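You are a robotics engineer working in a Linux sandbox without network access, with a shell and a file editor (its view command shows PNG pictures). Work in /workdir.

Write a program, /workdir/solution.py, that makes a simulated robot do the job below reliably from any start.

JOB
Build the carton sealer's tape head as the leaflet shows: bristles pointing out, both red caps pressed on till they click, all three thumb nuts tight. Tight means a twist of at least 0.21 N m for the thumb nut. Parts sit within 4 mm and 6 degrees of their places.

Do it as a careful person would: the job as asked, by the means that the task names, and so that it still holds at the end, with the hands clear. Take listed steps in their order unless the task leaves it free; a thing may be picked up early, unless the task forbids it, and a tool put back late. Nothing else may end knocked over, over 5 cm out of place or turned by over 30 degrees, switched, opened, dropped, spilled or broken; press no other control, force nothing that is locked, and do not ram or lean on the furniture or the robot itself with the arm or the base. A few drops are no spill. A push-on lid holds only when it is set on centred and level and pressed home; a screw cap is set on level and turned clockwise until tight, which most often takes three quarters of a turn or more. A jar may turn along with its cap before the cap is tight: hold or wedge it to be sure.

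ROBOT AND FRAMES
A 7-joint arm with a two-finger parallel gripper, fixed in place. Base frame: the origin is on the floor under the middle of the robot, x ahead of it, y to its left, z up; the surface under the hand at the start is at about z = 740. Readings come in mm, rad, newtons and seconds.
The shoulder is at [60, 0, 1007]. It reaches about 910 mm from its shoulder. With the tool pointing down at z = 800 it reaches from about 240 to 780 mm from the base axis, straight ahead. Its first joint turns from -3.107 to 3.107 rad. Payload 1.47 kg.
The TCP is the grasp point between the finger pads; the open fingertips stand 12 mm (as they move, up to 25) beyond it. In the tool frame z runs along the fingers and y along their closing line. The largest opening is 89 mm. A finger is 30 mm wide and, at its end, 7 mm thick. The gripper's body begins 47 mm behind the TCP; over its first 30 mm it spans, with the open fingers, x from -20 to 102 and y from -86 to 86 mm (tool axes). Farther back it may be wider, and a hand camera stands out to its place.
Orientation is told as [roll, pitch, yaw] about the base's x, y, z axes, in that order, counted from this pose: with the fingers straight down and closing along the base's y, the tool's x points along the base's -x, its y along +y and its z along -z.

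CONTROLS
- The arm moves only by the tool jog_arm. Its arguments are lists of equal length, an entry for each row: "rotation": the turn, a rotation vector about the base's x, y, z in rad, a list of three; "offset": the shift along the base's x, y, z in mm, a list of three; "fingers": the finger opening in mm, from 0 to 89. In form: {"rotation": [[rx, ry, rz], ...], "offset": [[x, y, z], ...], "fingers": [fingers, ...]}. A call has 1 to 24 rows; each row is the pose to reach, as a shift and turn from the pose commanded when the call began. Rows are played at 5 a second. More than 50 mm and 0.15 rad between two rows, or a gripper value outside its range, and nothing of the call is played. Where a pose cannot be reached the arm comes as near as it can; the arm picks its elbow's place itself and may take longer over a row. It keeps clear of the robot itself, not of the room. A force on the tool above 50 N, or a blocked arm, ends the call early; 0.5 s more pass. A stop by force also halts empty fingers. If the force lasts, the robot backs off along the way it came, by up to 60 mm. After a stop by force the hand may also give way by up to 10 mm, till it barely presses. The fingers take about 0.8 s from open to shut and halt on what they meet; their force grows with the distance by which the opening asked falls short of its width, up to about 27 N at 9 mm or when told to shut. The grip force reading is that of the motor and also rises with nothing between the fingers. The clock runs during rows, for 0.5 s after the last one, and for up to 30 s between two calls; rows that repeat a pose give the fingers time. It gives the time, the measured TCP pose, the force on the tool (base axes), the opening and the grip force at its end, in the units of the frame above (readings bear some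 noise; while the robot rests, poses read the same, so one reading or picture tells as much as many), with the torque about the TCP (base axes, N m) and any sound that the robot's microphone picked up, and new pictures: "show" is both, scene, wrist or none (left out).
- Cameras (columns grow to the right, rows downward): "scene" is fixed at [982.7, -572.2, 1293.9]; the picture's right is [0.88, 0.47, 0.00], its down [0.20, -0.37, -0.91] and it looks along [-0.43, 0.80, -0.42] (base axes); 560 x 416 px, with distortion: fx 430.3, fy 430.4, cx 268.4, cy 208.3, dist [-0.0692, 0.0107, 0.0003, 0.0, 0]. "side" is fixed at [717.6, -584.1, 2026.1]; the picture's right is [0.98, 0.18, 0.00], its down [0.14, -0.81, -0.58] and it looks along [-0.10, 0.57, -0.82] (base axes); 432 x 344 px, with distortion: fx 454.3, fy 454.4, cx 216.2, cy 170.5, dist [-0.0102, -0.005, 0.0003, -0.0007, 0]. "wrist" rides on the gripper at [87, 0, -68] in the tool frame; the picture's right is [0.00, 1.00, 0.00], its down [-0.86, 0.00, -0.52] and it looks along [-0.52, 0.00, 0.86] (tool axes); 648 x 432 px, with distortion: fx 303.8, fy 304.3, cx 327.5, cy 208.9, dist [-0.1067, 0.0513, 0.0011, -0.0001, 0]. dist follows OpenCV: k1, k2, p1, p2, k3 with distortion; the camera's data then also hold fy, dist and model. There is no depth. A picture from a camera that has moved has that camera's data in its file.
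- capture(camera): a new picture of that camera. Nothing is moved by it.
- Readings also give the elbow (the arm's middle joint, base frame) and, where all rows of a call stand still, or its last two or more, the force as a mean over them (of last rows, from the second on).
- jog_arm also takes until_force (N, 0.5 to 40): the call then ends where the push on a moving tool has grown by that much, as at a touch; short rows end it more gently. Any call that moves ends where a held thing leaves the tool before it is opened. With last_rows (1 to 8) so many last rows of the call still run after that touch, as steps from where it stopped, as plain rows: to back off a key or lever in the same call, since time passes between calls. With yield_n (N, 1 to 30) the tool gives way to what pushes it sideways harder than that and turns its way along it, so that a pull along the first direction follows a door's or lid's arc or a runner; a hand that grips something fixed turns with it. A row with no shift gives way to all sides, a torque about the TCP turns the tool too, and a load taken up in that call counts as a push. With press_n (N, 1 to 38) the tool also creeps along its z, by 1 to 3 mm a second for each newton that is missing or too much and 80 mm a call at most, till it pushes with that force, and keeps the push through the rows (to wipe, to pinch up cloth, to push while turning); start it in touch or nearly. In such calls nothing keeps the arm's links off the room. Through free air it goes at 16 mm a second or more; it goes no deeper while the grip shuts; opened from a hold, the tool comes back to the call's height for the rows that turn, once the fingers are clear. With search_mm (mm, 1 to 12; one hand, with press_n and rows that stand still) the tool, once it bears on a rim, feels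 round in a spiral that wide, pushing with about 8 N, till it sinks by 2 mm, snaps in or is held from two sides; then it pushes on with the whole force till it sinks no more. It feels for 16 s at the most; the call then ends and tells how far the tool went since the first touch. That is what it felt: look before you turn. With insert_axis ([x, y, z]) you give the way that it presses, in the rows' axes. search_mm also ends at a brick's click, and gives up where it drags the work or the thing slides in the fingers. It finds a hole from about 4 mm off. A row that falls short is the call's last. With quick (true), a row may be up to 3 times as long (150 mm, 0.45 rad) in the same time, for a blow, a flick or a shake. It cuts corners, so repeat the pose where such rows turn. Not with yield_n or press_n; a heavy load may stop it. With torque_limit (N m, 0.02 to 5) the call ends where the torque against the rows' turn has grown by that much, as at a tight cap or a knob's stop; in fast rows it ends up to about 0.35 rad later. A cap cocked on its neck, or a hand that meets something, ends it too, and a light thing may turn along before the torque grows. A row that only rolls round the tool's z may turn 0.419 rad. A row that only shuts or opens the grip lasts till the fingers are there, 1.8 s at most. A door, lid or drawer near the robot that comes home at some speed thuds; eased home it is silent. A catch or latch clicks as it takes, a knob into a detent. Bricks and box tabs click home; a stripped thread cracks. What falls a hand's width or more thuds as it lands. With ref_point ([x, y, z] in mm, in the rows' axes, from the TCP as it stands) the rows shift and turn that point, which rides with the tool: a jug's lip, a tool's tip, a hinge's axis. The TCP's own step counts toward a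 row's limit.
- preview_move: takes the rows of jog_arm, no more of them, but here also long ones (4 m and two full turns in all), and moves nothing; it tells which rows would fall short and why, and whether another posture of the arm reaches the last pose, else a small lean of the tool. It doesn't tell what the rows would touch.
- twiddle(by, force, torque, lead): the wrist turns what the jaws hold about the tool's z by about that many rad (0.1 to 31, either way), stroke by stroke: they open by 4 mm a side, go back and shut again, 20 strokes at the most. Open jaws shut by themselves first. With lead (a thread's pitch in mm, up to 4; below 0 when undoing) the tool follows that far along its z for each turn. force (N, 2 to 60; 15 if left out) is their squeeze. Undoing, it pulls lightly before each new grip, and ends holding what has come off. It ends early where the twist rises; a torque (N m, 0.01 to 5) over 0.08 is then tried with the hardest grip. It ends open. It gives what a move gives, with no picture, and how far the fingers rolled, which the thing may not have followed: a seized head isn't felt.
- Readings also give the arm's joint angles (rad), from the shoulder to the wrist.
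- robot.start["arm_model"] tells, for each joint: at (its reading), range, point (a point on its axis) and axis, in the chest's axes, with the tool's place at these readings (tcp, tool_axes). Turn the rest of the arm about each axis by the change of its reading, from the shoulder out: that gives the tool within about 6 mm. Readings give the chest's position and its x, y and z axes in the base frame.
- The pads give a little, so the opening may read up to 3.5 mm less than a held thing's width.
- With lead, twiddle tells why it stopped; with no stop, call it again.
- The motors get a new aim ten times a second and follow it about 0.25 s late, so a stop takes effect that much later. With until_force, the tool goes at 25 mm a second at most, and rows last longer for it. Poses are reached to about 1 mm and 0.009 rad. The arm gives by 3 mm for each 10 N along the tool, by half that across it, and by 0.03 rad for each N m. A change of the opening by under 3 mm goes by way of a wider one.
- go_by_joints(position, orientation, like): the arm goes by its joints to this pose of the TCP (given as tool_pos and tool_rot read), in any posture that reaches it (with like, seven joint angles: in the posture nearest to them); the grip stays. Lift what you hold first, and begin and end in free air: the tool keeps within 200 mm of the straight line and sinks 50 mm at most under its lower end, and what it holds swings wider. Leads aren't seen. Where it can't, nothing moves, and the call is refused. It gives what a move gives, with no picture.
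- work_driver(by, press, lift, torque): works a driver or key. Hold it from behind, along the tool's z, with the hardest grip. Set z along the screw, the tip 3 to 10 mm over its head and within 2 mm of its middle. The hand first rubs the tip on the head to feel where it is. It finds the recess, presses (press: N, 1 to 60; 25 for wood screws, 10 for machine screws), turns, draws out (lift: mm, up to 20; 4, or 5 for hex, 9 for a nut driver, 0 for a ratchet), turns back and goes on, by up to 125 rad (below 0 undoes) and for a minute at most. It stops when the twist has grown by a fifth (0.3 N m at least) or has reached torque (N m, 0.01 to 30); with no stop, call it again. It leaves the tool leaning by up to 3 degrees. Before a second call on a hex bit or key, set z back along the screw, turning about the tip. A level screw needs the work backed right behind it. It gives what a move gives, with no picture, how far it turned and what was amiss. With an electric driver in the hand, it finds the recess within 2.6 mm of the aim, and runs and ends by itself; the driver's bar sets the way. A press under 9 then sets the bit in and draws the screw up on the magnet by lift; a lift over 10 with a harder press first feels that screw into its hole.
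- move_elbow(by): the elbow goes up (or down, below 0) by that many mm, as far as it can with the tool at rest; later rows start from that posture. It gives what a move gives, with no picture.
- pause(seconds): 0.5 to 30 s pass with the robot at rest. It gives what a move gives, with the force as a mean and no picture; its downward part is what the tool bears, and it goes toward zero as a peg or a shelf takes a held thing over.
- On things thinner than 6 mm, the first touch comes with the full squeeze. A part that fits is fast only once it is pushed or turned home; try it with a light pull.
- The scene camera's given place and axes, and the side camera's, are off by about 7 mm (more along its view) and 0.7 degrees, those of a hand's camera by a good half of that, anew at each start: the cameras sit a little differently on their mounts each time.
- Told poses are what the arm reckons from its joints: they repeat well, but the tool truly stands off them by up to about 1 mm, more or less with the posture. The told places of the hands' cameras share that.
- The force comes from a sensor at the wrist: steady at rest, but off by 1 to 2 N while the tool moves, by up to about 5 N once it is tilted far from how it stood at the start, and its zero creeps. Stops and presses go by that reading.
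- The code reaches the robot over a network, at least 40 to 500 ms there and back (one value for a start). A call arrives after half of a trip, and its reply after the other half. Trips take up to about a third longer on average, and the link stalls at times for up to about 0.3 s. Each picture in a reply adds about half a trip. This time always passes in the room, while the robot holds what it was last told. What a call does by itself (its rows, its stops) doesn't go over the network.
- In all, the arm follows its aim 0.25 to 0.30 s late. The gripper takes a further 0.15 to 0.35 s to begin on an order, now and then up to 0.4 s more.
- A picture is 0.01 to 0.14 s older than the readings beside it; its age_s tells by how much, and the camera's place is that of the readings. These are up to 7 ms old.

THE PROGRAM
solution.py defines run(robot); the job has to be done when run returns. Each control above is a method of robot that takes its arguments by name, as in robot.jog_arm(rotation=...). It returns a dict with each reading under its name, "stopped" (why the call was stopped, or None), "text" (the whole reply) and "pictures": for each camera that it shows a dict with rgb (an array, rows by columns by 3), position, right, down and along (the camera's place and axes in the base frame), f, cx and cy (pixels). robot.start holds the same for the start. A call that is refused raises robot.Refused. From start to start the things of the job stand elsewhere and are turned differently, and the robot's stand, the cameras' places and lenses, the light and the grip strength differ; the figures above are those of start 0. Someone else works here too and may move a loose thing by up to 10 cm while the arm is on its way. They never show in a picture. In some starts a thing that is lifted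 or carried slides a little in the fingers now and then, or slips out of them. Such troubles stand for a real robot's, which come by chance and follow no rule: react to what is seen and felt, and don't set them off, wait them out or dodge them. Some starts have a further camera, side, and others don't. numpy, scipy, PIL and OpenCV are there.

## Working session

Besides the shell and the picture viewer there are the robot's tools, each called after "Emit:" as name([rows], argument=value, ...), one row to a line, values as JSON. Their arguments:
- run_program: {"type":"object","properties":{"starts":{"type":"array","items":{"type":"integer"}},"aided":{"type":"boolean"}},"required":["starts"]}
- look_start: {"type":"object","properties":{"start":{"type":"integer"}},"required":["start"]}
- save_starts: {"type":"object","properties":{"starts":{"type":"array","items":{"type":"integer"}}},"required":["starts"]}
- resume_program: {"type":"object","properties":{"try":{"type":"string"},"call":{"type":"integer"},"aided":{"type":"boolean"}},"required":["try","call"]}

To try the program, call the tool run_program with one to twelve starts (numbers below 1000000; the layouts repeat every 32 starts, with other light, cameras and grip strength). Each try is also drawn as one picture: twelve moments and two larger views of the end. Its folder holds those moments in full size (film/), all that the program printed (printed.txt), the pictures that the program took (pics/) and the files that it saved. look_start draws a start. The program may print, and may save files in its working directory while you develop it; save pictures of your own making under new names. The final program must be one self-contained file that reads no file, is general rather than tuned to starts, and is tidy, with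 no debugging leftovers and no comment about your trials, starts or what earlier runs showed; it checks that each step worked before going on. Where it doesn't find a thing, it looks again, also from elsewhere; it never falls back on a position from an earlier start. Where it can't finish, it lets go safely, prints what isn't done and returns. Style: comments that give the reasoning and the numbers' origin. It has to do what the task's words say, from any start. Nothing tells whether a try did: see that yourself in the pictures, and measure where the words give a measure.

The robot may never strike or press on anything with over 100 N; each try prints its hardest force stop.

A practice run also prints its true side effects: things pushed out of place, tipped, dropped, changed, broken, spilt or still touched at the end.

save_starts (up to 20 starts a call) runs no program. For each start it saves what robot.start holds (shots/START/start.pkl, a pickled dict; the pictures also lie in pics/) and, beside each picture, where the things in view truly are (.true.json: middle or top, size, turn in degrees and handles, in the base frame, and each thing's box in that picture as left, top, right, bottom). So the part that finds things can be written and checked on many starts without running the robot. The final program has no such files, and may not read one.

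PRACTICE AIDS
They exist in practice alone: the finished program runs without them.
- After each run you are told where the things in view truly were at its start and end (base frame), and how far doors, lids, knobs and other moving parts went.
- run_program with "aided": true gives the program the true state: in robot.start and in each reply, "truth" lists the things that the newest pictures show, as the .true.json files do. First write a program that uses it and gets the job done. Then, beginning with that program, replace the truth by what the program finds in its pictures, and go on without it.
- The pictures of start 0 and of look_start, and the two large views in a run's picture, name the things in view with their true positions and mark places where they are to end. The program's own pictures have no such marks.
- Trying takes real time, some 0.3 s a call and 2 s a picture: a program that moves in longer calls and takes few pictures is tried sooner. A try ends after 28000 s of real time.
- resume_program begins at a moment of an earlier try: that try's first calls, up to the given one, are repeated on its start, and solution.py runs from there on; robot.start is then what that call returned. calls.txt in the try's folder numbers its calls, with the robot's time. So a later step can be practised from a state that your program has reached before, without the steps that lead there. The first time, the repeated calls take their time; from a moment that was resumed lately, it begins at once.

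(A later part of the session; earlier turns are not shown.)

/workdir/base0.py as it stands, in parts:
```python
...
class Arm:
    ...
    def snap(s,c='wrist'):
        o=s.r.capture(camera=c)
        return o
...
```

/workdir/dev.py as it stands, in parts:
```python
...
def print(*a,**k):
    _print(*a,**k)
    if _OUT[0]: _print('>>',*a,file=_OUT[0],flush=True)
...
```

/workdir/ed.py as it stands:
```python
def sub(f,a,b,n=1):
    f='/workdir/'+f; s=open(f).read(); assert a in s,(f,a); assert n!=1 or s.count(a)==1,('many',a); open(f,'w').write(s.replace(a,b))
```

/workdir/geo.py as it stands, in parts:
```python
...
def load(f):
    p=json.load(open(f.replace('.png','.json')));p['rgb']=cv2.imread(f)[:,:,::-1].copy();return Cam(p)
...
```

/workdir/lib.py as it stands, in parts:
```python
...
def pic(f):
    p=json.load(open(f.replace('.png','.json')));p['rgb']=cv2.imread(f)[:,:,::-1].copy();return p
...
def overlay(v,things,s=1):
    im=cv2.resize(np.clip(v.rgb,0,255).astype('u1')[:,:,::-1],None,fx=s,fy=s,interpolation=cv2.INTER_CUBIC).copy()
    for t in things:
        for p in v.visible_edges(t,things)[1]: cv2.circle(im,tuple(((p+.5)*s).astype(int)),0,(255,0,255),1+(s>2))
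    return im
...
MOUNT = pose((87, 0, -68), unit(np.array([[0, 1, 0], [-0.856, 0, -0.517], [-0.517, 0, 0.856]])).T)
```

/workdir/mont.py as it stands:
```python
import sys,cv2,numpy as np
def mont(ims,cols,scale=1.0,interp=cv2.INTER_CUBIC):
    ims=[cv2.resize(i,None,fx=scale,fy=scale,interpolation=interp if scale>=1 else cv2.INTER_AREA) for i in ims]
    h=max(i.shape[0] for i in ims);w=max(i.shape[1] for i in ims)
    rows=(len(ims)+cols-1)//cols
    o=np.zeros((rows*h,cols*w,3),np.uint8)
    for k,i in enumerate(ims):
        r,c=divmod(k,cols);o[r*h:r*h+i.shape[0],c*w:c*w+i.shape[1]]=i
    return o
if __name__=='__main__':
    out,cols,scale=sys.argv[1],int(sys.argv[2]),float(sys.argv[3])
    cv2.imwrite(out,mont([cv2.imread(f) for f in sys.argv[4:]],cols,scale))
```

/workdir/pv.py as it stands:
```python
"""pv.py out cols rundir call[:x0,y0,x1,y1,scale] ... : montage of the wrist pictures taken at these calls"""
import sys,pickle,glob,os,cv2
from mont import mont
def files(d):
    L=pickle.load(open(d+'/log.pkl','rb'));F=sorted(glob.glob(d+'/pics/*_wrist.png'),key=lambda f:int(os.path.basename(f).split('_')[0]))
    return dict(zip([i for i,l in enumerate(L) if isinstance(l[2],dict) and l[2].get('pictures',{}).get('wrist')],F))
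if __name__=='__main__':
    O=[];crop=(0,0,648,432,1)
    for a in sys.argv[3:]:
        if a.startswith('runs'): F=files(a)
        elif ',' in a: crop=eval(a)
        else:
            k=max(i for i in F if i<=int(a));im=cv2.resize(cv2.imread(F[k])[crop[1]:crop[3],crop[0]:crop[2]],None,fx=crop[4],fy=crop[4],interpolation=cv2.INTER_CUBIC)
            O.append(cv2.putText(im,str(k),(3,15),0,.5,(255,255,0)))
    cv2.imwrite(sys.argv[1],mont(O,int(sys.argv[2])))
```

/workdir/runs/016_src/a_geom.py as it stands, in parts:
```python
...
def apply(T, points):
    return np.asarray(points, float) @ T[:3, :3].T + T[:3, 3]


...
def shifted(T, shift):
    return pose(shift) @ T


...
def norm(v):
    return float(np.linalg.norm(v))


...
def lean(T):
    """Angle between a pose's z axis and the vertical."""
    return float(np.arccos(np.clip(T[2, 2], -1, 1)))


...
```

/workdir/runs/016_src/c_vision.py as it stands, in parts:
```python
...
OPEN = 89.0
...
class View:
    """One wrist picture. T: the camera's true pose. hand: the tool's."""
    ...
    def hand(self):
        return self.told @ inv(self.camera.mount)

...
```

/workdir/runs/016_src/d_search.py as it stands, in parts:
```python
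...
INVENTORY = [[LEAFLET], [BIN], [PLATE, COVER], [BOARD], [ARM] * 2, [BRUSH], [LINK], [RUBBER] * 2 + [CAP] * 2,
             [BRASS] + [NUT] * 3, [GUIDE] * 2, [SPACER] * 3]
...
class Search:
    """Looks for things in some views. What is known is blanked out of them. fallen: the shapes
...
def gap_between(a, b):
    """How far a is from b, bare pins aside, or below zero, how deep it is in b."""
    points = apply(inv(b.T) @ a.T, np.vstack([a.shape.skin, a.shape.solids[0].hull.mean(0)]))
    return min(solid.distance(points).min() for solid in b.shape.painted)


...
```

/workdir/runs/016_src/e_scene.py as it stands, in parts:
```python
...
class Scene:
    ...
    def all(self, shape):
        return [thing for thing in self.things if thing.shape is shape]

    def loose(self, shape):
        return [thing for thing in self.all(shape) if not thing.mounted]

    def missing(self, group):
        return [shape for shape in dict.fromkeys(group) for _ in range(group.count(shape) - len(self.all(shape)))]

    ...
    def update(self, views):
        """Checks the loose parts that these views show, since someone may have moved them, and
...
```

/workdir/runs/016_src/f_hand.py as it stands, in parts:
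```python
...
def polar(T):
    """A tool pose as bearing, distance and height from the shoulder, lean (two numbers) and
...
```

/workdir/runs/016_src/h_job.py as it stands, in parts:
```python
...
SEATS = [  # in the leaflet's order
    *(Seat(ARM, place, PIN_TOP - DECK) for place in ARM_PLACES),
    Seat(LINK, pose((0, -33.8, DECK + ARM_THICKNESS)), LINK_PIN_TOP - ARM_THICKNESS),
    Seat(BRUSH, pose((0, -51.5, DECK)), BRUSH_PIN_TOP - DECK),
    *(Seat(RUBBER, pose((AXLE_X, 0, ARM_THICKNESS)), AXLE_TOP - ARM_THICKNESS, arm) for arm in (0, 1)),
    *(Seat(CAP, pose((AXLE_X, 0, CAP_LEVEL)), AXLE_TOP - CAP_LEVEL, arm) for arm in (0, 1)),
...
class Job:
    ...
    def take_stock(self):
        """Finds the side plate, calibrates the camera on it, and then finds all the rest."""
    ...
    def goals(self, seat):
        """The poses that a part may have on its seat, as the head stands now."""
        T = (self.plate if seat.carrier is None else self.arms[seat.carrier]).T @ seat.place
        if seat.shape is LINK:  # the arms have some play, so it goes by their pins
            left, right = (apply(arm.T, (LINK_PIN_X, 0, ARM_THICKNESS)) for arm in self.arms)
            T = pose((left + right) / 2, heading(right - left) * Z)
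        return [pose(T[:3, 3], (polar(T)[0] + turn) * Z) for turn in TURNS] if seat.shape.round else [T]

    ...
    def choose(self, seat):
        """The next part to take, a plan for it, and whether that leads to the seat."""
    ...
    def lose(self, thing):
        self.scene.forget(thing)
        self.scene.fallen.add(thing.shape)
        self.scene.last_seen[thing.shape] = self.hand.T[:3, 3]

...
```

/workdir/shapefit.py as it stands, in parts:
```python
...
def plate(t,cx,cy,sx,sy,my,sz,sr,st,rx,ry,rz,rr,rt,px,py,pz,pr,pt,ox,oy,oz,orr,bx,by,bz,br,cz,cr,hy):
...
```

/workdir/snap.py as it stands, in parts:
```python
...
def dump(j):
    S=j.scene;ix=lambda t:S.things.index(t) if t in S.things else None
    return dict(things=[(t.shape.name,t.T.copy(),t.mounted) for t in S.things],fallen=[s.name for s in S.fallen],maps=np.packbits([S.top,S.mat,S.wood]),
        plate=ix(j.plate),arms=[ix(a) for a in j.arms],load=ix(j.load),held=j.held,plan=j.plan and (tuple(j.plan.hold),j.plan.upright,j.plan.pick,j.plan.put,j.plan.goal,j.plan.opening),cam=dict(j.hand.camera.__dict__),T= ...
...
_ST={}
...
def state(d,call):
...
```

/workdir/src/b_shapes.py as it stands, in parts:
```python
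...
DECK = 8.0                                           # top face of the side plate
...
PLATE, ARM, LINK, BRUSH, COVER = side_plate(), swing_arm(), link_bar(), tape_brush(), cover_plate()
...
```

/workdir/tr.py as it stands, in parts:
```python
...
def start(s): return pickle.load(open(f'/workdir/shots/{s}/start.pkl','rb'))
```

View /workdir/runs/016_start71/film.png

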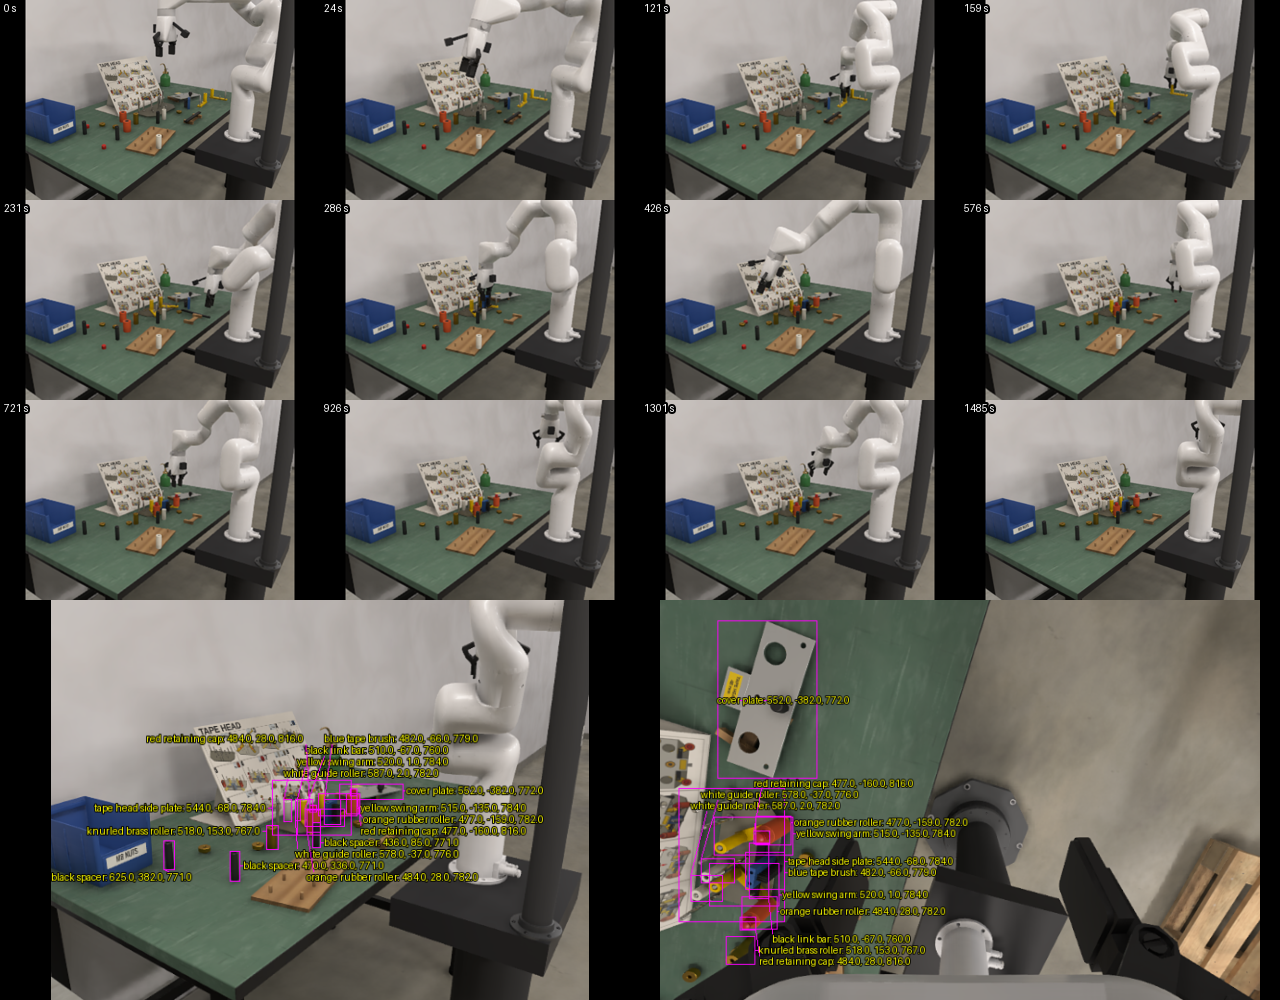

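```bash
cd /workdir && export OMP_NUM_THREADS=1 OPENBLAS_NUM_THREADS=1
cat > fin.py <<'E'
"""for runs of the final build (no log): stock(d) -> job after take_stock (cached); pics(d) -> {call: file}; view(j,d,call,opening)"""
from snap import *
def pics(d):
    C=[int(l.split()[0]) for l in open(d+'/calls.txt') if 'capture' in l];F=sorted(glob.glob(d+'/pics/*_wrist.png'),key=lambda f:int(os.path.basename(f).split('_')[0]))
    return dict(zip([0]+C,F))
def view(j,d,c,op=OPEN): return View(pic(pics(d)[c]),op,j.hand.camera)
def stock(d):
    if not os.path.exists(d+'/stock.pkl'):
        class R: start=dict(tool_pos=[500,0,1000],tool_rot=[0,0,3.14],opening=89,ft_force=[0,0,0],stopped=None);start['joint angles']=[0]*7;start['pictures']=dict(wrist=pic('/workdir/start0/pics/000_wrist.png'))
        j=Job(R);cam=j.hand.camera;cam.mount=shifted(MOUNT,(-.45,0,.25));cam.learn_mount=lambda m:None;it=iter(sorted(pics(d))[1:]);o=lib._OUT[0];lib._OUT[0]=open('/dev/null','w')
        j.views_from=lambda P:[view(j,d,next(it)) for _ in P];j.untwist=lambda T:None;j.take_stock();del cam.learn_mount;lib._OUT[0]=o
        pickle.dump(dump(j),open(d+'/stock.pkl','wb'))
    import snap;snap._ST[d]={0:pickle.load(open(d+'/stock.pkl','rb'))};V0=snap.Views;snap.Views=lambda *a:None
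    j=state(d,0)[0];snap.Views=V0;return j
def build(j,n):
    "puts the first n seats' parts on (nearest-first is not reproduced: fix the loose ones by hand)"
    for seat in SEATS[:n]:
        t=j.scene.loose(seat.shape)[0];t.T=j.goals(seat)[0];t.mounted=True
        if t.shape is ARM: j.arms.append(t)
if __name__=='__main__':
    for d in sys.argv[1:]: j=stock(d);print(d,[s.name for s in j.scene.missing(sum(INVENTORY,[]))],sorted(pics(d))[13:])
E
(python3 fin.py runs/016_start71 runs/016_start83 > /tmp/f1.txt 2>&1 &); python3 fin.py runs/016_start77 runs/016_start94; sleep 10; cat /tmp/f1.txt
```

```text
runs/016_start77 [] [34, 36, 39, 42, 44, 49, 51, 54, 57, 59, 64, 66, 69, 72, 74, 79, 81, 84, 87, 89, 94, 96, 99, 102, 104, 109, 111, 114, 120, 122, 124, 126, 133, 135, 137, 139, 145, 147, 149, 153, 155, 157, 159, 163, 165, 167, 169, 171, 175, 178, 187, 189, 191, 193, 199, 201, 203, 205, 211, 213, 215, 219, 221, 223, 225, 229, 231, 233, 235, 237, 241, 244, 250, 254, 256, 258]
runs/016_start94 [] [34, 37, 40, 46, 48, 50, 52, 55, 57, 62, 64, 66, 70, 72, 74, 76, 80, 82, 84, 86, 88, 92, 94, 96, 99, 103, 105, 110, 112, 118, 120, 122, 126, 128, 130, 132, 136, 138, 140, 142, 144, 148, 150, 153, 156, 158, 163, 165, 169, 171, 173, 175, 178, 181, 183, 188, 190, 194, 196, 198, 200, 203, 206, 208, 213, 215, 219, 221, 223, 227, 229, 231, 233, 237, 239, 241, 243, 245, 249, 251, 254, 257, 259, 264, 266, 270, 272, 274, 276, 279, 282, 284, 289, 291]
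```

```bash
cd /workdir && export OMP_NUM_THREADS=1 OPENBLAS_NUM_THREADS=1; cat /tmp/f1.txt
python3 - <<'E'
from ed import sub
sub('pv.py',"def files(d):\n","""def files(d):
    if not os.path.exists(d+'/log.pkl'): return dict(zip([0]+[int(l.split()[0]) for l in open(d+'/calls.txt') if 'capture' in l],sorted(glob.glob(d+'/pics/*_wrist.png'),key=lambda f:int(os.path.basename(f).split('_')[0]))))
""")
E
python3 pv.py /tmp/a.png 2 runs/016_start77 122 133 135 145 175 178; sed -n 112,146p runs/016_start77/calls.txt | tr '\n' ';'
```

```text
112 312.7 s jog_arm;113 314.8 s jog_arm;114 315.0 s capture;115 316.7 s jog_arm;116 320.4 s jog_arm;117 322.1 s jog_arm;118 323.7 s jog_arm;119 326.2 s jog_arm;120 326.5 s capture;121 328.4 s jog_arm;122 328.6 s capture;123 331.3 s jog_arm;124 331.4 s capture;125 353.0 s jog_arm;126 353.2 s capture;127 363.3 s jog_arm;128 367.2 s jog_arm;129 369.3 s jog_arm;130 370.9 s jog_arm;131 372.5 s jog_arm;132 374.7 s jog_arm;133 374.9 s capture;134 377.4 s jog_arm;135 377.6 s capture;136 379.6 s jog_arm;137 379.8 s capture;138 391.0 s jog_arm;139 391.2 s capture;140 404.0 s jog_arm;141 405.9 s jog_arm;142 407.3 s jog_arm;143 408.9 s jog_arm;144 410.9 s jog_arm;145 411.1 s capture;146 413.2 s jog_arm;
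```

View /tmp/a.png

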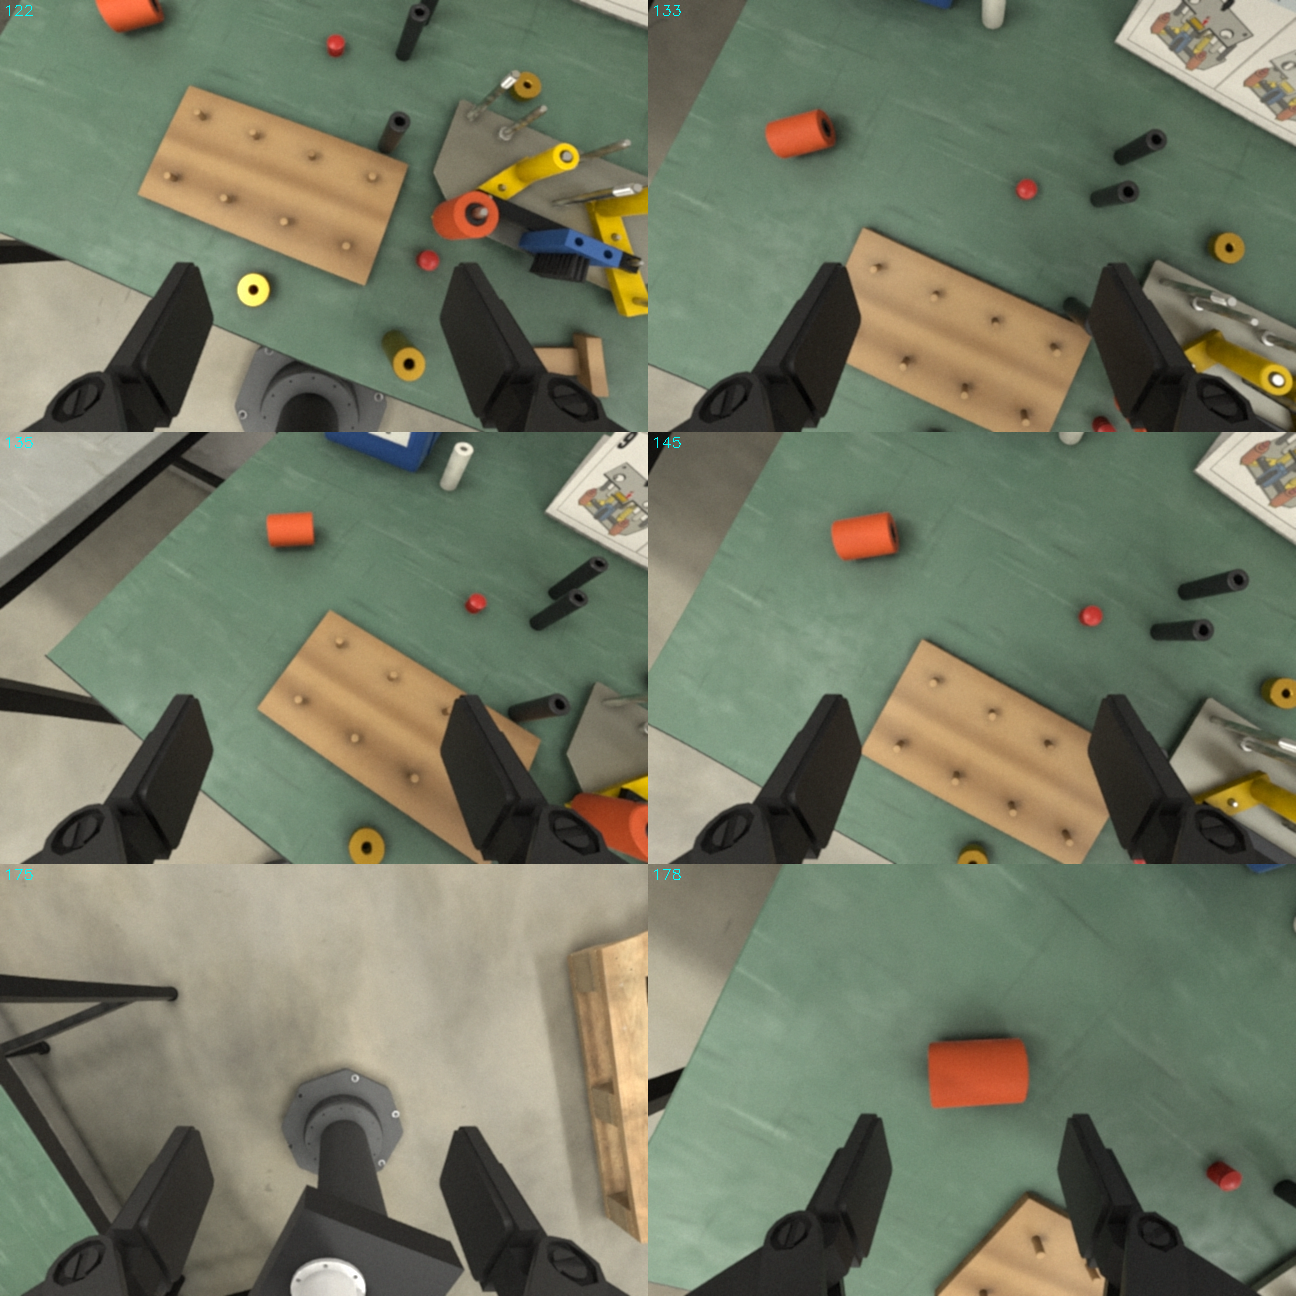

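```bash
cd /workdir && export OMP_NUM_THREADS=1 OPENBLAS_NUM_THREADS=1; cat /tmp/f1.txt
python3 pv.py /tmp/a.png 2 runs/016_start94 46 48 50 110 112 120; sed -n 40,122p runs/016_start94/calls.txt | awk '{printf "%s %s %s;",$1,$2,substr($4,1,1)}'
```

```text
runs/016_start71 [] [34, 36, 39, 42, 44, 49, 51, 54, 57, 59, 64, 66, 69, 75, 77, 79, 81, 84, 87, 89, 94, 96, 99, 103, 105, 110, 112, 115, 118, 120, 125, 127, 130, 133, 135, 140, 142, 145, 151, 153, 155, 157, 160, 163, 165, 170, 172, 175, 179, 185, 189, 192, 200, 203, 206, 214, 217, 220, 222, 227, 229, 233, 235, 237, 239, 242, 245, 247, 250, 253, 255, 260, 262, 265, 271, 273, 275, 279, 281, 283, 285, 289, 291, 293, 295, 297, 301, 304, 306, 308, 312, 314, 316, 318, 322, 324, 326, 328, 330, 334, 337, 339, 341, 345, 347, 349, 351, 355, 357, 359, 361, 363, 367, 370, 372, 374, 378, 380, 382, 384, 388, 390, 392, 394, 396, 400, 403, 405, 407, 411, 413, 415, 417, 421, 423, 425, 427, 429, 433, 436, 438, 440, 444, 446, 448, 450, 454, 456, 458, 460, 462, 466, 469, 471, 473, 477, 479, 481, 483, 487, 489, 491, 493, 495, 499]
runs/016_start83 [] [34, 36, 39, 42, 44, 46, 51, 53, 56, 59, 61, 66, 68, 71, 75, 77, 82, 86, 89, 93, 95, 97, 102, 106, 109, 112, 114, 119, 121, 124, 127, 129, 134, 136, 139, 142, 144, 149, 151, 154, 157, 159, 164, 166, 169, 172, 174, 179, 181, 184, 187, 189, 194, 197, 200, 203, 205, 210, 212, 215, 218, 220, 225, 227, 230, 236, 238, 240, 242, 245, 251, 253, 255, 257, 260, 263, 265, 267, 272, 274, 277, 280, 282, 287, 289, 292, 296, 298, 303, 305, 308, 311, 313, 326, 328, 331, 334, 336, 354, 356, 359, 362, 364, 367, 369, 384, 387, 389, 391, 393, 396, 404]
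40 127.8 c;41 129.4 j;42 134.9 j;43 136.2 j;44 137.7 j;45 140.1 j;46 140.3 c;47 142.2 j;48 142.4 c;49 144.3 j;50 144.5 c;51 177.1 j;52 177.2 c;53 208.9 j;54 210.2 j;55 210.3 c;56 212.0 j;57 212.2 c;58 217.2 j;59 218.5 j;60 220.0 j;61 222.0 j;62 222.2 c;63 224.0 j;64 224.2 c;65 226.2 j;66 226.4 c;67 258.4 j;68 261.1 g;69 263.8 j;70 264.0 c;71 266.7 j;72 266.9 c;73 269.5 j;74 269.7 c;75 272.4 j;76 272.5 c;77 274.0 j;78 276.5 g;79 278.5 j;80 278.6 c;81 280.5 j;82 280.7 c;83 282.9 j;84 283.1 c;85 285.6 j;86 285.8 c;87 288.4 j;88 288.6 c;89 290.0 j;90 292.5 g;91 294.0 j;92 294.2 c;93 329.4 j;94 329.6 c;95 338.0 j;96 338.2 c;97 346.9 j;98 348.2 j;99 348.4 c;100 350.0 j;101 356.8 j;102 357.7 j;103 357.8 c;104 359.5 j;105 359.6 c;106 362.2 j;107 365.3 j;108 366.6 j;109 368.1 j;110 368.3 c;111 371.7 j;112 371.8 c;113 375.1 j;114 377.7 j;115 379.4 j;116 381.2 g;117 383.4 j;118 383.6 c;119 385.5 j;120 385.7 c;121 387.5 j;122 387.7 c;
```

View /tmp/a.png

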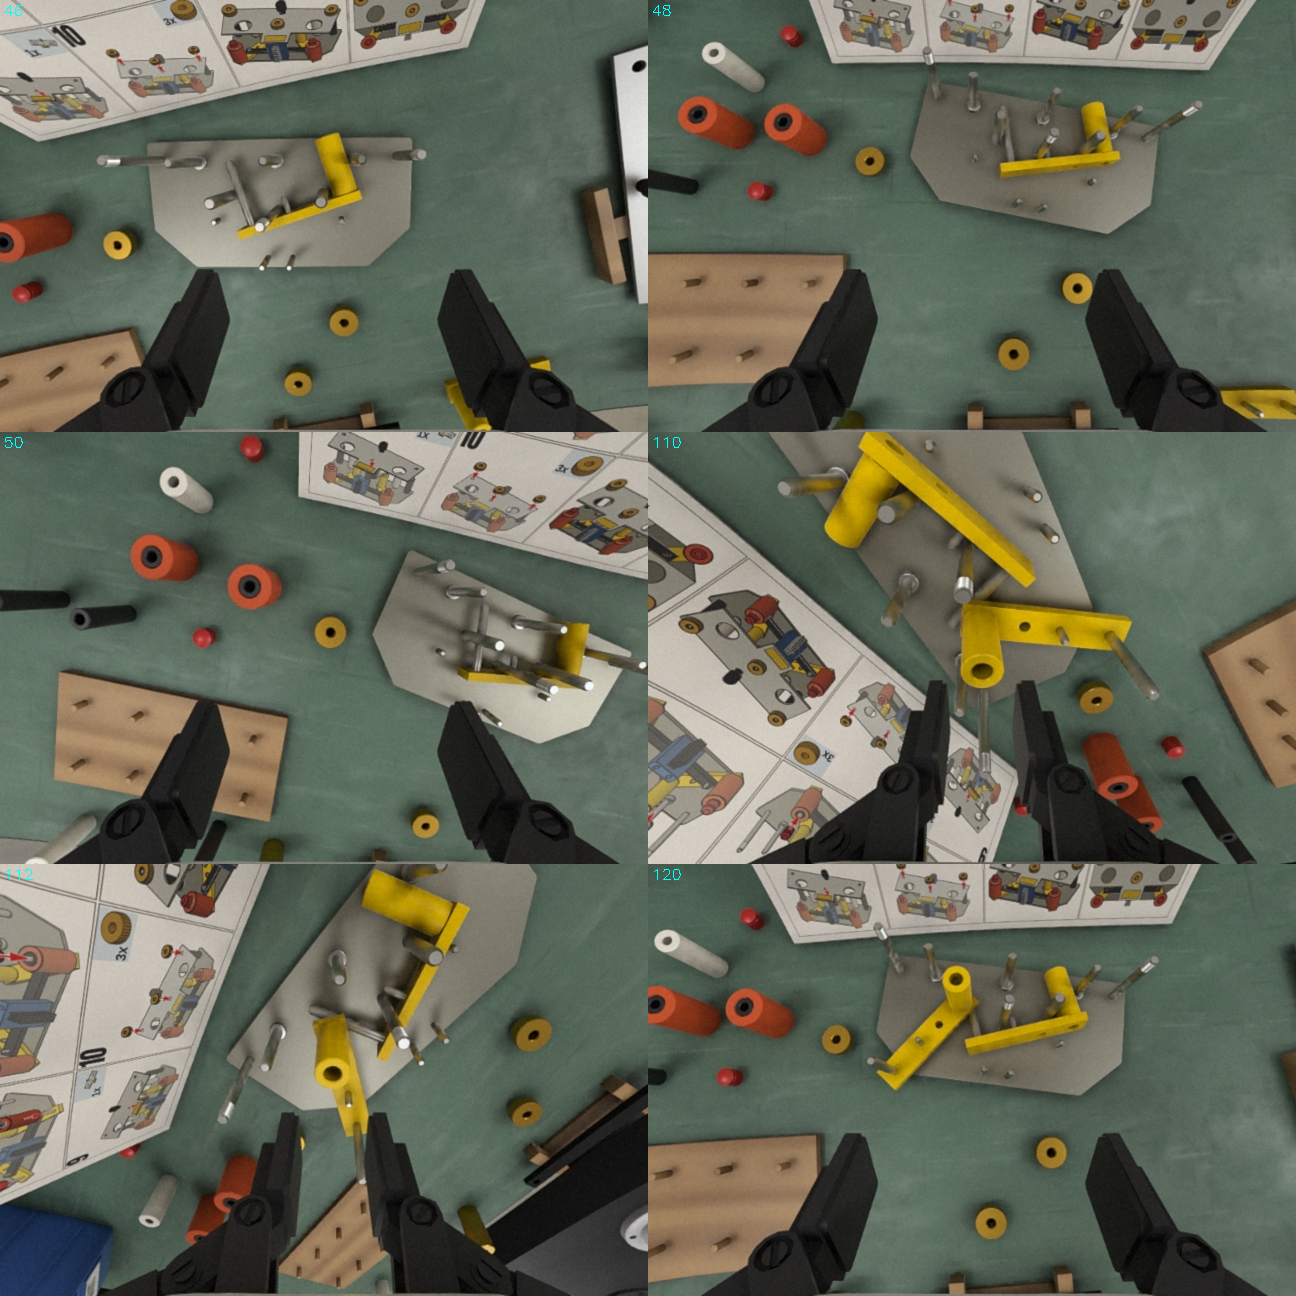

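```bash
cd /workdir && export OMP_NUM_THREADS=1 OPENBLAS_NUM_THREADS=1
cat > /tmp/t94.py <<'E'
import sys;sys.path.insert(0,'/workdir')
from fin import *
d='runs/016_start94';j=stock(d);S=j.scene
a=min(S.loose(ARM),key=lambda t:norm(t.middle-view(j,d,40).hand[:3,3]));j.lose(a)
t0=time.time();S.update([view(j,d,c) for c in (46,48,50)]);print(time.time()-t0)
j.hand.T=view(j,d,50).hand
for t in S.loose(ARM): print(t.middle,lean(t.T),apply(inv(j.plate.T),t.middle),gap_between(t,j.plate))
pickle.dump(dump(j),open('/tmp/s94.pkl','wb'))
t0=time.time();t,p,fs=j.choose(SEATS[0]);print(t.middle,p.kind,fs,p.hold,polar(p.pick),time.time()-t0)
E
python3 /tmp/t94.py; python3 pv.py /tmp/a.png 2 runs/016_start94 52 55 57 62
```

```text
  0   found: [('swing a', 600, -77, 761, 1.59, 0.84)]
26.91624689102173
[ 339.25 -249.08  774.22] 1.8412433375293814e-06 [ 231.97 -198.33   34.22] 161.89984969229442
[600.12 -77.21 760.91] 1.5900017353159466 [11.3  22.8  20.91] 1.3175356781814784
[600.12 -77.21 760.91] 2 False Hold(spot=(0, 0, 55), width=22, depth=4, across=None) [ -0.21 578.36 781.15   0.    -0.     0.32] 32.974656105041504
```

View /tmp/a.png

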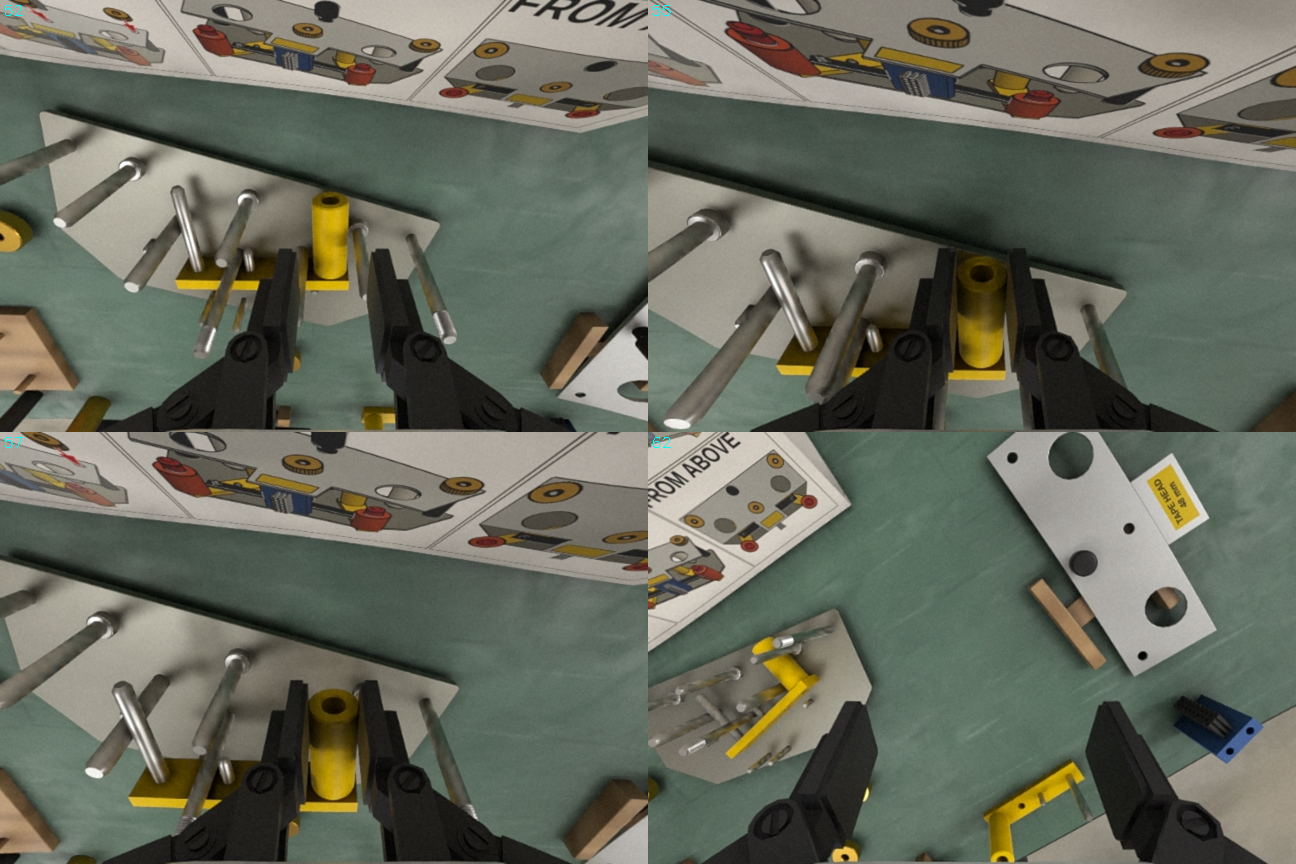

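```bash
cd /workdir && export OMP_NUM_THREADS=1 OPENBLAS_NUM_THREADS=1
cat > /tmp/t94b.py <<'E'
import sys;sys.path.insert(0,'/workdir')
from fin import *
d='runs/016_start94';j=stock(d);S=j.scene
a=min(S.loose(ARM),key=lambda t:norm(t.middle-view(j,d,40).hand[:3,3]));j.lose(a)
def rep():
    for t in S.loose(ARM): print('   ',t.middle,round(lean(t.T),2),apply(inv(j.plate.T),t.middle),round(gap_between(t,j.plate),1))
A=[view(j,d,c) for c in (62,64,66)];B=[view(j,d,c) for c in (70,72,74,76,80,82,84,86,88,92)]
S.update(A);rep()
if S.missing([ARM]*2): S.update(A+B);rep()
j.hand.T=B[-1].hand
pickle.dump(dump(j),open('/tmp/s94.pkl','wb'))
t0=time.time();t,p,fs=j.choose(SEATS[0]);print(t.middle,p.kind,fs,p.hold,polar(p.pick),time.time()-t0)
cv2.imwrite('/tmp/a.png',mont([overlay(v,S.all(ARM)+[j.plate]) for v in A[1:]+[view(j,d,94,30),view(j,d,96,40)]],2))
E
python3 /tmp/t94b.py
```

```text
  0   found: [('swing a', 594, -78, 760, 1.59, 0.84)]
    [ 339.25 -249.08  774.22] 0.0 [ 231.97 -198.33   34.22] 161.9
    [593.52 -78.23 760.21] 1.59 [13.62 16.54 20.21] 0.6
[593.52 -78.23 760.21] 2 False Hold(spot=(0, 0, 55), width=22, depth=4, across=None) [ -0.21 584.69 780.02   0.3    0.06   0.34] 36.60109806060791
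```

View /tmp/a.png

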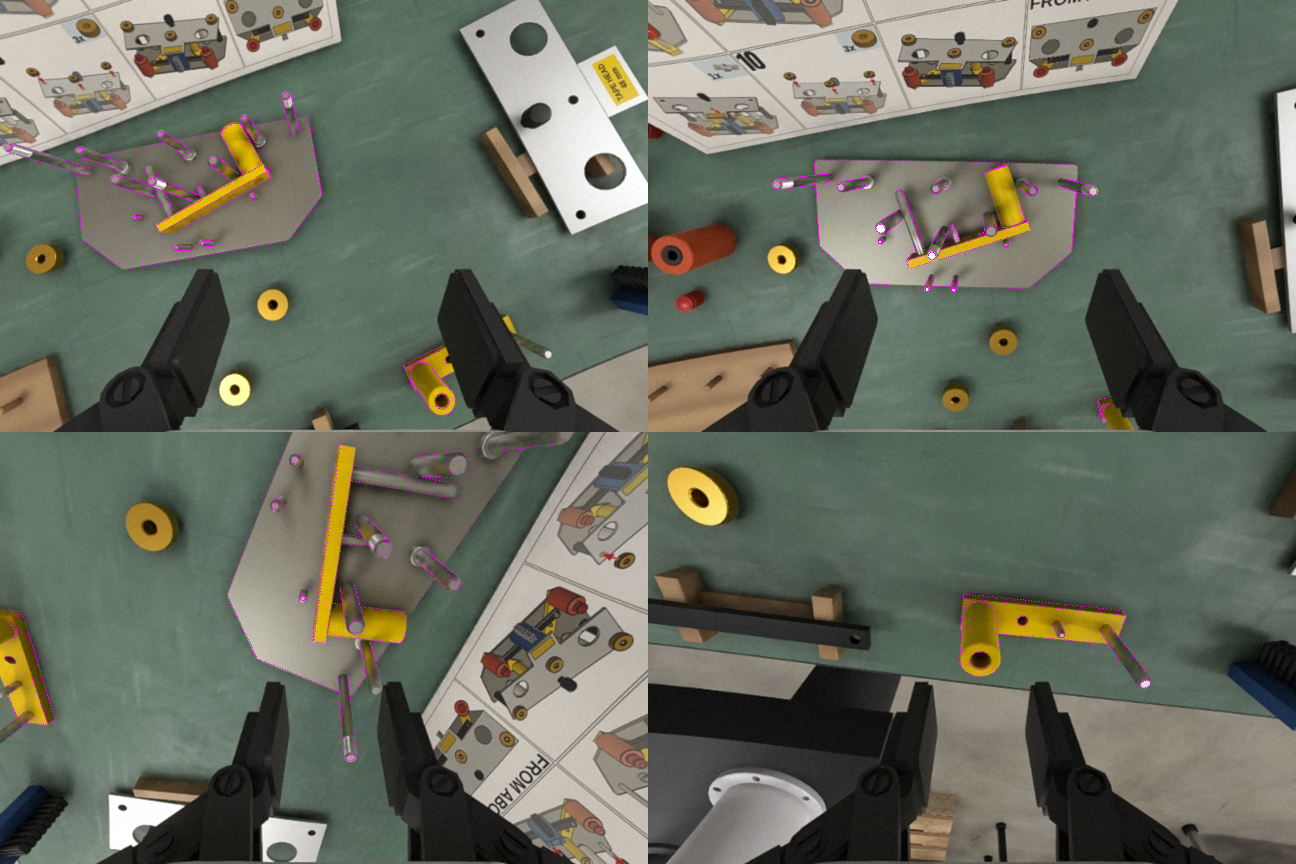

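```bash
cd /workdir && export OMP_NUM_THREADS=1 OPENBLAS_NUM_THREADS=1
python3 pv.py /tmp/a.png 2 runs/016_start71 271 273 275 304 306 308
```

```text
(no output)
```

View /tmp/a.png

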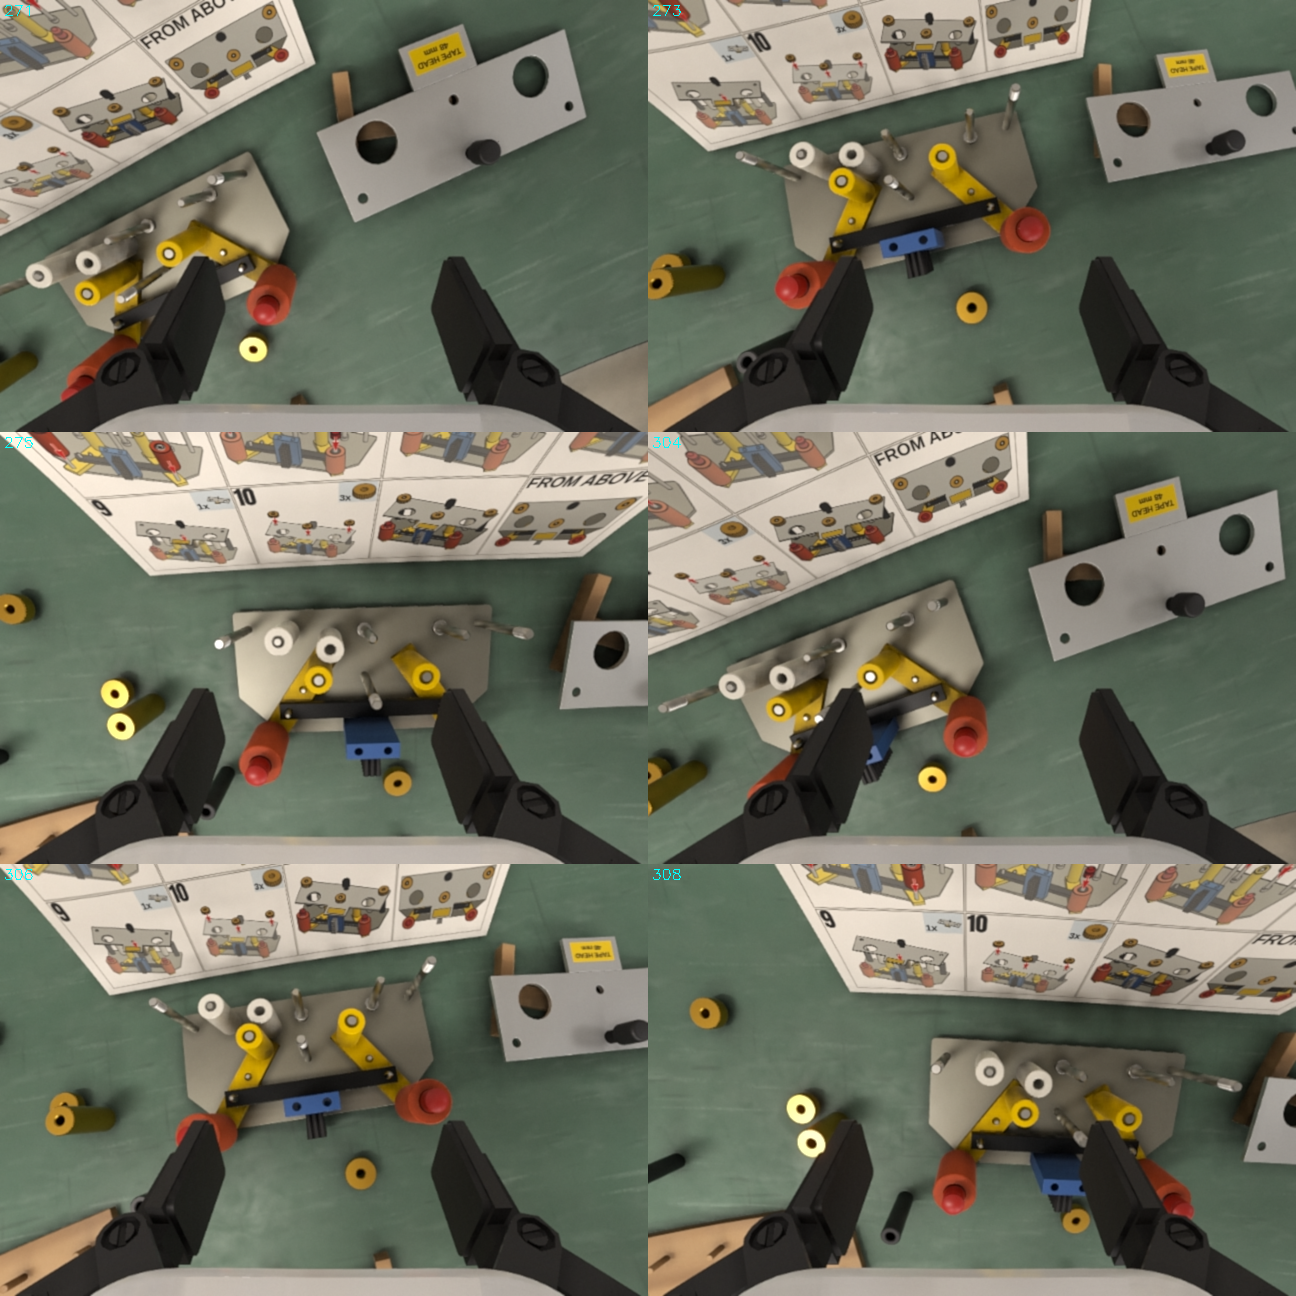

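```bash
cd /workdir
cat t_drop.py; cat chaos.py; grep -n "left the tool\|slipped out" runs/01[345]_start*/log.txt | grep ">>" | cut -c1-60 | awk -F'[/:]' '{printf "%s:%s; ",$2,$5}'
```

```text
"""t_drop.py rundir[:call]... : the search after each fall"""
from snap import *
import re
O=[];lib._OUT[0]=open('/dev/null','w')
for a in sys.argv[1:]:
    d=a.split(':')[0];log=open(d+'/log.txt').read();ks=sorted(states(d))
    drops=[int(c) for c in a.split(':')[1:]] or [int(m) for m in re.findall(r'(\d+) TROUBLE.*\n>>.*left the tool',log)]
    for c in drops:
        cs=[k for k in ks if k>c][:3]
        if len(cs)<3: continue
        j,V=state(d,cs[-1]);vs=[V[k] for k in cs];old=list(j.scene.things);t0=time.time();miss=[s.name for g in INVENTORY for s in j.scene.missing(g)];j.scene.update(vs)
        new=[t for t in j.scene.things if t not in old];tr=[t for k in cs for t in V.L[k][2].get('truth',[])];out=[]
        for t in new:
            e=min([(round(norm(t.middle-u['middle' if 'middle' in u else 'centre']),1),u.get('tilt')) for u in tr if TN.get(u['name']) is t.shape],default=None)
            out.append(f'{t.shape.name} {t.rating:.2f} lean {np.degrees(lean(t.T)):.0f} h {height_of(t):.1f} err {e}')
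            v=min(vs,key=lambda v:norm(v.project(t.middle)-(324,150)))
            try: O.append(cv2.putText(cv2.resize(overlay2(v,t,j.scene.things,gain=1.2),(300,300)),f'{d[14:]}:{c}',(3,15),0,.5,(255,255,0)))
            except Exception: pass
        if new:
            seat=SEATS[sum(t.mounted for t in j.scene.things)-1];t1=time.time()
            for step in range(5):
                try: u,p,ok=j.choose(seat)
                except Trouble as e: out.append('FAIL');break
                sp=apply(p.held,p.hold.spot)
                if p.goal is None: j.load,j.held,j.plan=u,p.held,p;p.goal=j.parking_place();j.load=None
                out.append(f"| {'' if u in new else u.shape.name} k{p.kind} {'SEAT' if ok else 'lean%.0f'%np.degrees(lean(p.goal))} t{np.degrees(np.pi-lean(p.pick)):.0f}/{np.degrees(np.pi-lean(p.put)):.0f} {tuple(p.hold.spot)} w{p.hold.width:.0f} a{sp[0]:.0f} d{tip_z(p.hold.width)-sp[2]:.1f}")
                if ok: break
                u.T=p.goal;u.T=shifted(u.T,-height_of(u)*Z);j.hand.T=p.put
            out.append(f'plan {time.time()-t1:.0f}s')
        print(d[5:],c,miss,f'{time.time()-t0:.0f}s',*out,flush=True)
if O: cv2.imwrite('v/a.png',mont(O,5))
# practice only: lets parts fall on the way, to exercise the recovery
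CHAOS = dict(p=0.55, only=None, nuts=1)
def run(robot):
    job = Job(robot); hand = job.hand
    rng = np.random.default_rng(int(abs(sum(robot.start['tool_pos'])) * 10) + int(robot.start['pictures']['wrist']['rgb'][::50, ::50].sum()))
    armed = [False]; play = hand.play; nuts = [0]; screw = job.screw_down
    def chaos_play(poses, fingers=None, **o):
        if armed[0] and job.load and fingers and len(poses) > 6:
            armed[0] = False; k = int(rng.integers(1, len(poses) - 2)); w = job.plan.hold.width + 6
            show('CHAOS', k, len(poses))
            play(poses[:k + 4], ([0] * k + [w] * 4)[:len(poses)]); play([hand.T] * 2, [w, w]); play([hand.T], [0])
            hand.stopped = 'CHAOS the held thing left the tool'
            return False
        return play(poses, fingers, **o)
    hand.play = chaos_play
    def screw_down(seat):
        nuts[0] += 1
        if nuts[0] <= CHAOS['nuts']: return screw(seat)
        job.check_seated = lambda *a: None
        return True
    job.screw_down = screw_down
    job.take_stock()
    for seat in SEATS:
        show("==", seat.shape.name, round(job.hand.reply["time"]))
        armed[0] = rng.random() < (CHAOS['p'] if not CHAOS['only'] else CHAOS['only'].get(seat.shape, 0))
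        try: job.mount(seat)
        except Trouble as t:
            print('GAVE UP', t)
            if seat.shape in (ARM, COVER): break
    job.stand_clear()
013_start10:>> swing arm; 013_start11:>> swing arm; 013_start15:>> swing arm; 013_start15:>> orange roller; 013_start15:>> orange roller; 013_start15:>> red cap; 013_start15:>> red cap; 013_start15:>> white roller; 013_start15:>> black spacer; 013_start15:>> black spacer; 013_start15:>> black spacer; 013_start15:>> black spacer; 013_start15:>> black spacer; 013_start15:>> cover plate; 013_start6:>> swing arm; 013_start6:>> tape brush; 013_start6:>> orange roller; 013_start6:>> red cap; 013_start6:>> brass roller; 013_start6:>> black spacer; 013_start6:>> black spacer; 013_start6:>> thumb nut; 013_start6:>> thumb nut; 013_start7:>> swing arm; 013_start7:>> swing arm; 013_start7:>> swing arm; 013_start9:>> swing arm; 013_start9:>> swing arm; 013_start9:>> link bar; 013_start9:>> tape brush; 013_start9:>> orange roller; 013_start9:>> red cap; 013_start9:>> red cap; 013_start9:>> white roller; 013_start9:>> white roller; 013_start9:>> brass roller; 013_start9:>> black spacer; 013_start9:>> black spacer; 013_start9:>> black spacer; 013_start9:>> cover plate; 014_start50:>> link bar; 014_start50:>> red cap; 014_start54:>> swing arm; 015_start57:>> thumb nut; 015_start57:>> thumb nut; 015_start68:>> orange roller; 015_start69:>> thumb nut; 015_start87:>> black spacer; 015_start90:>> thumb nut; 
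```

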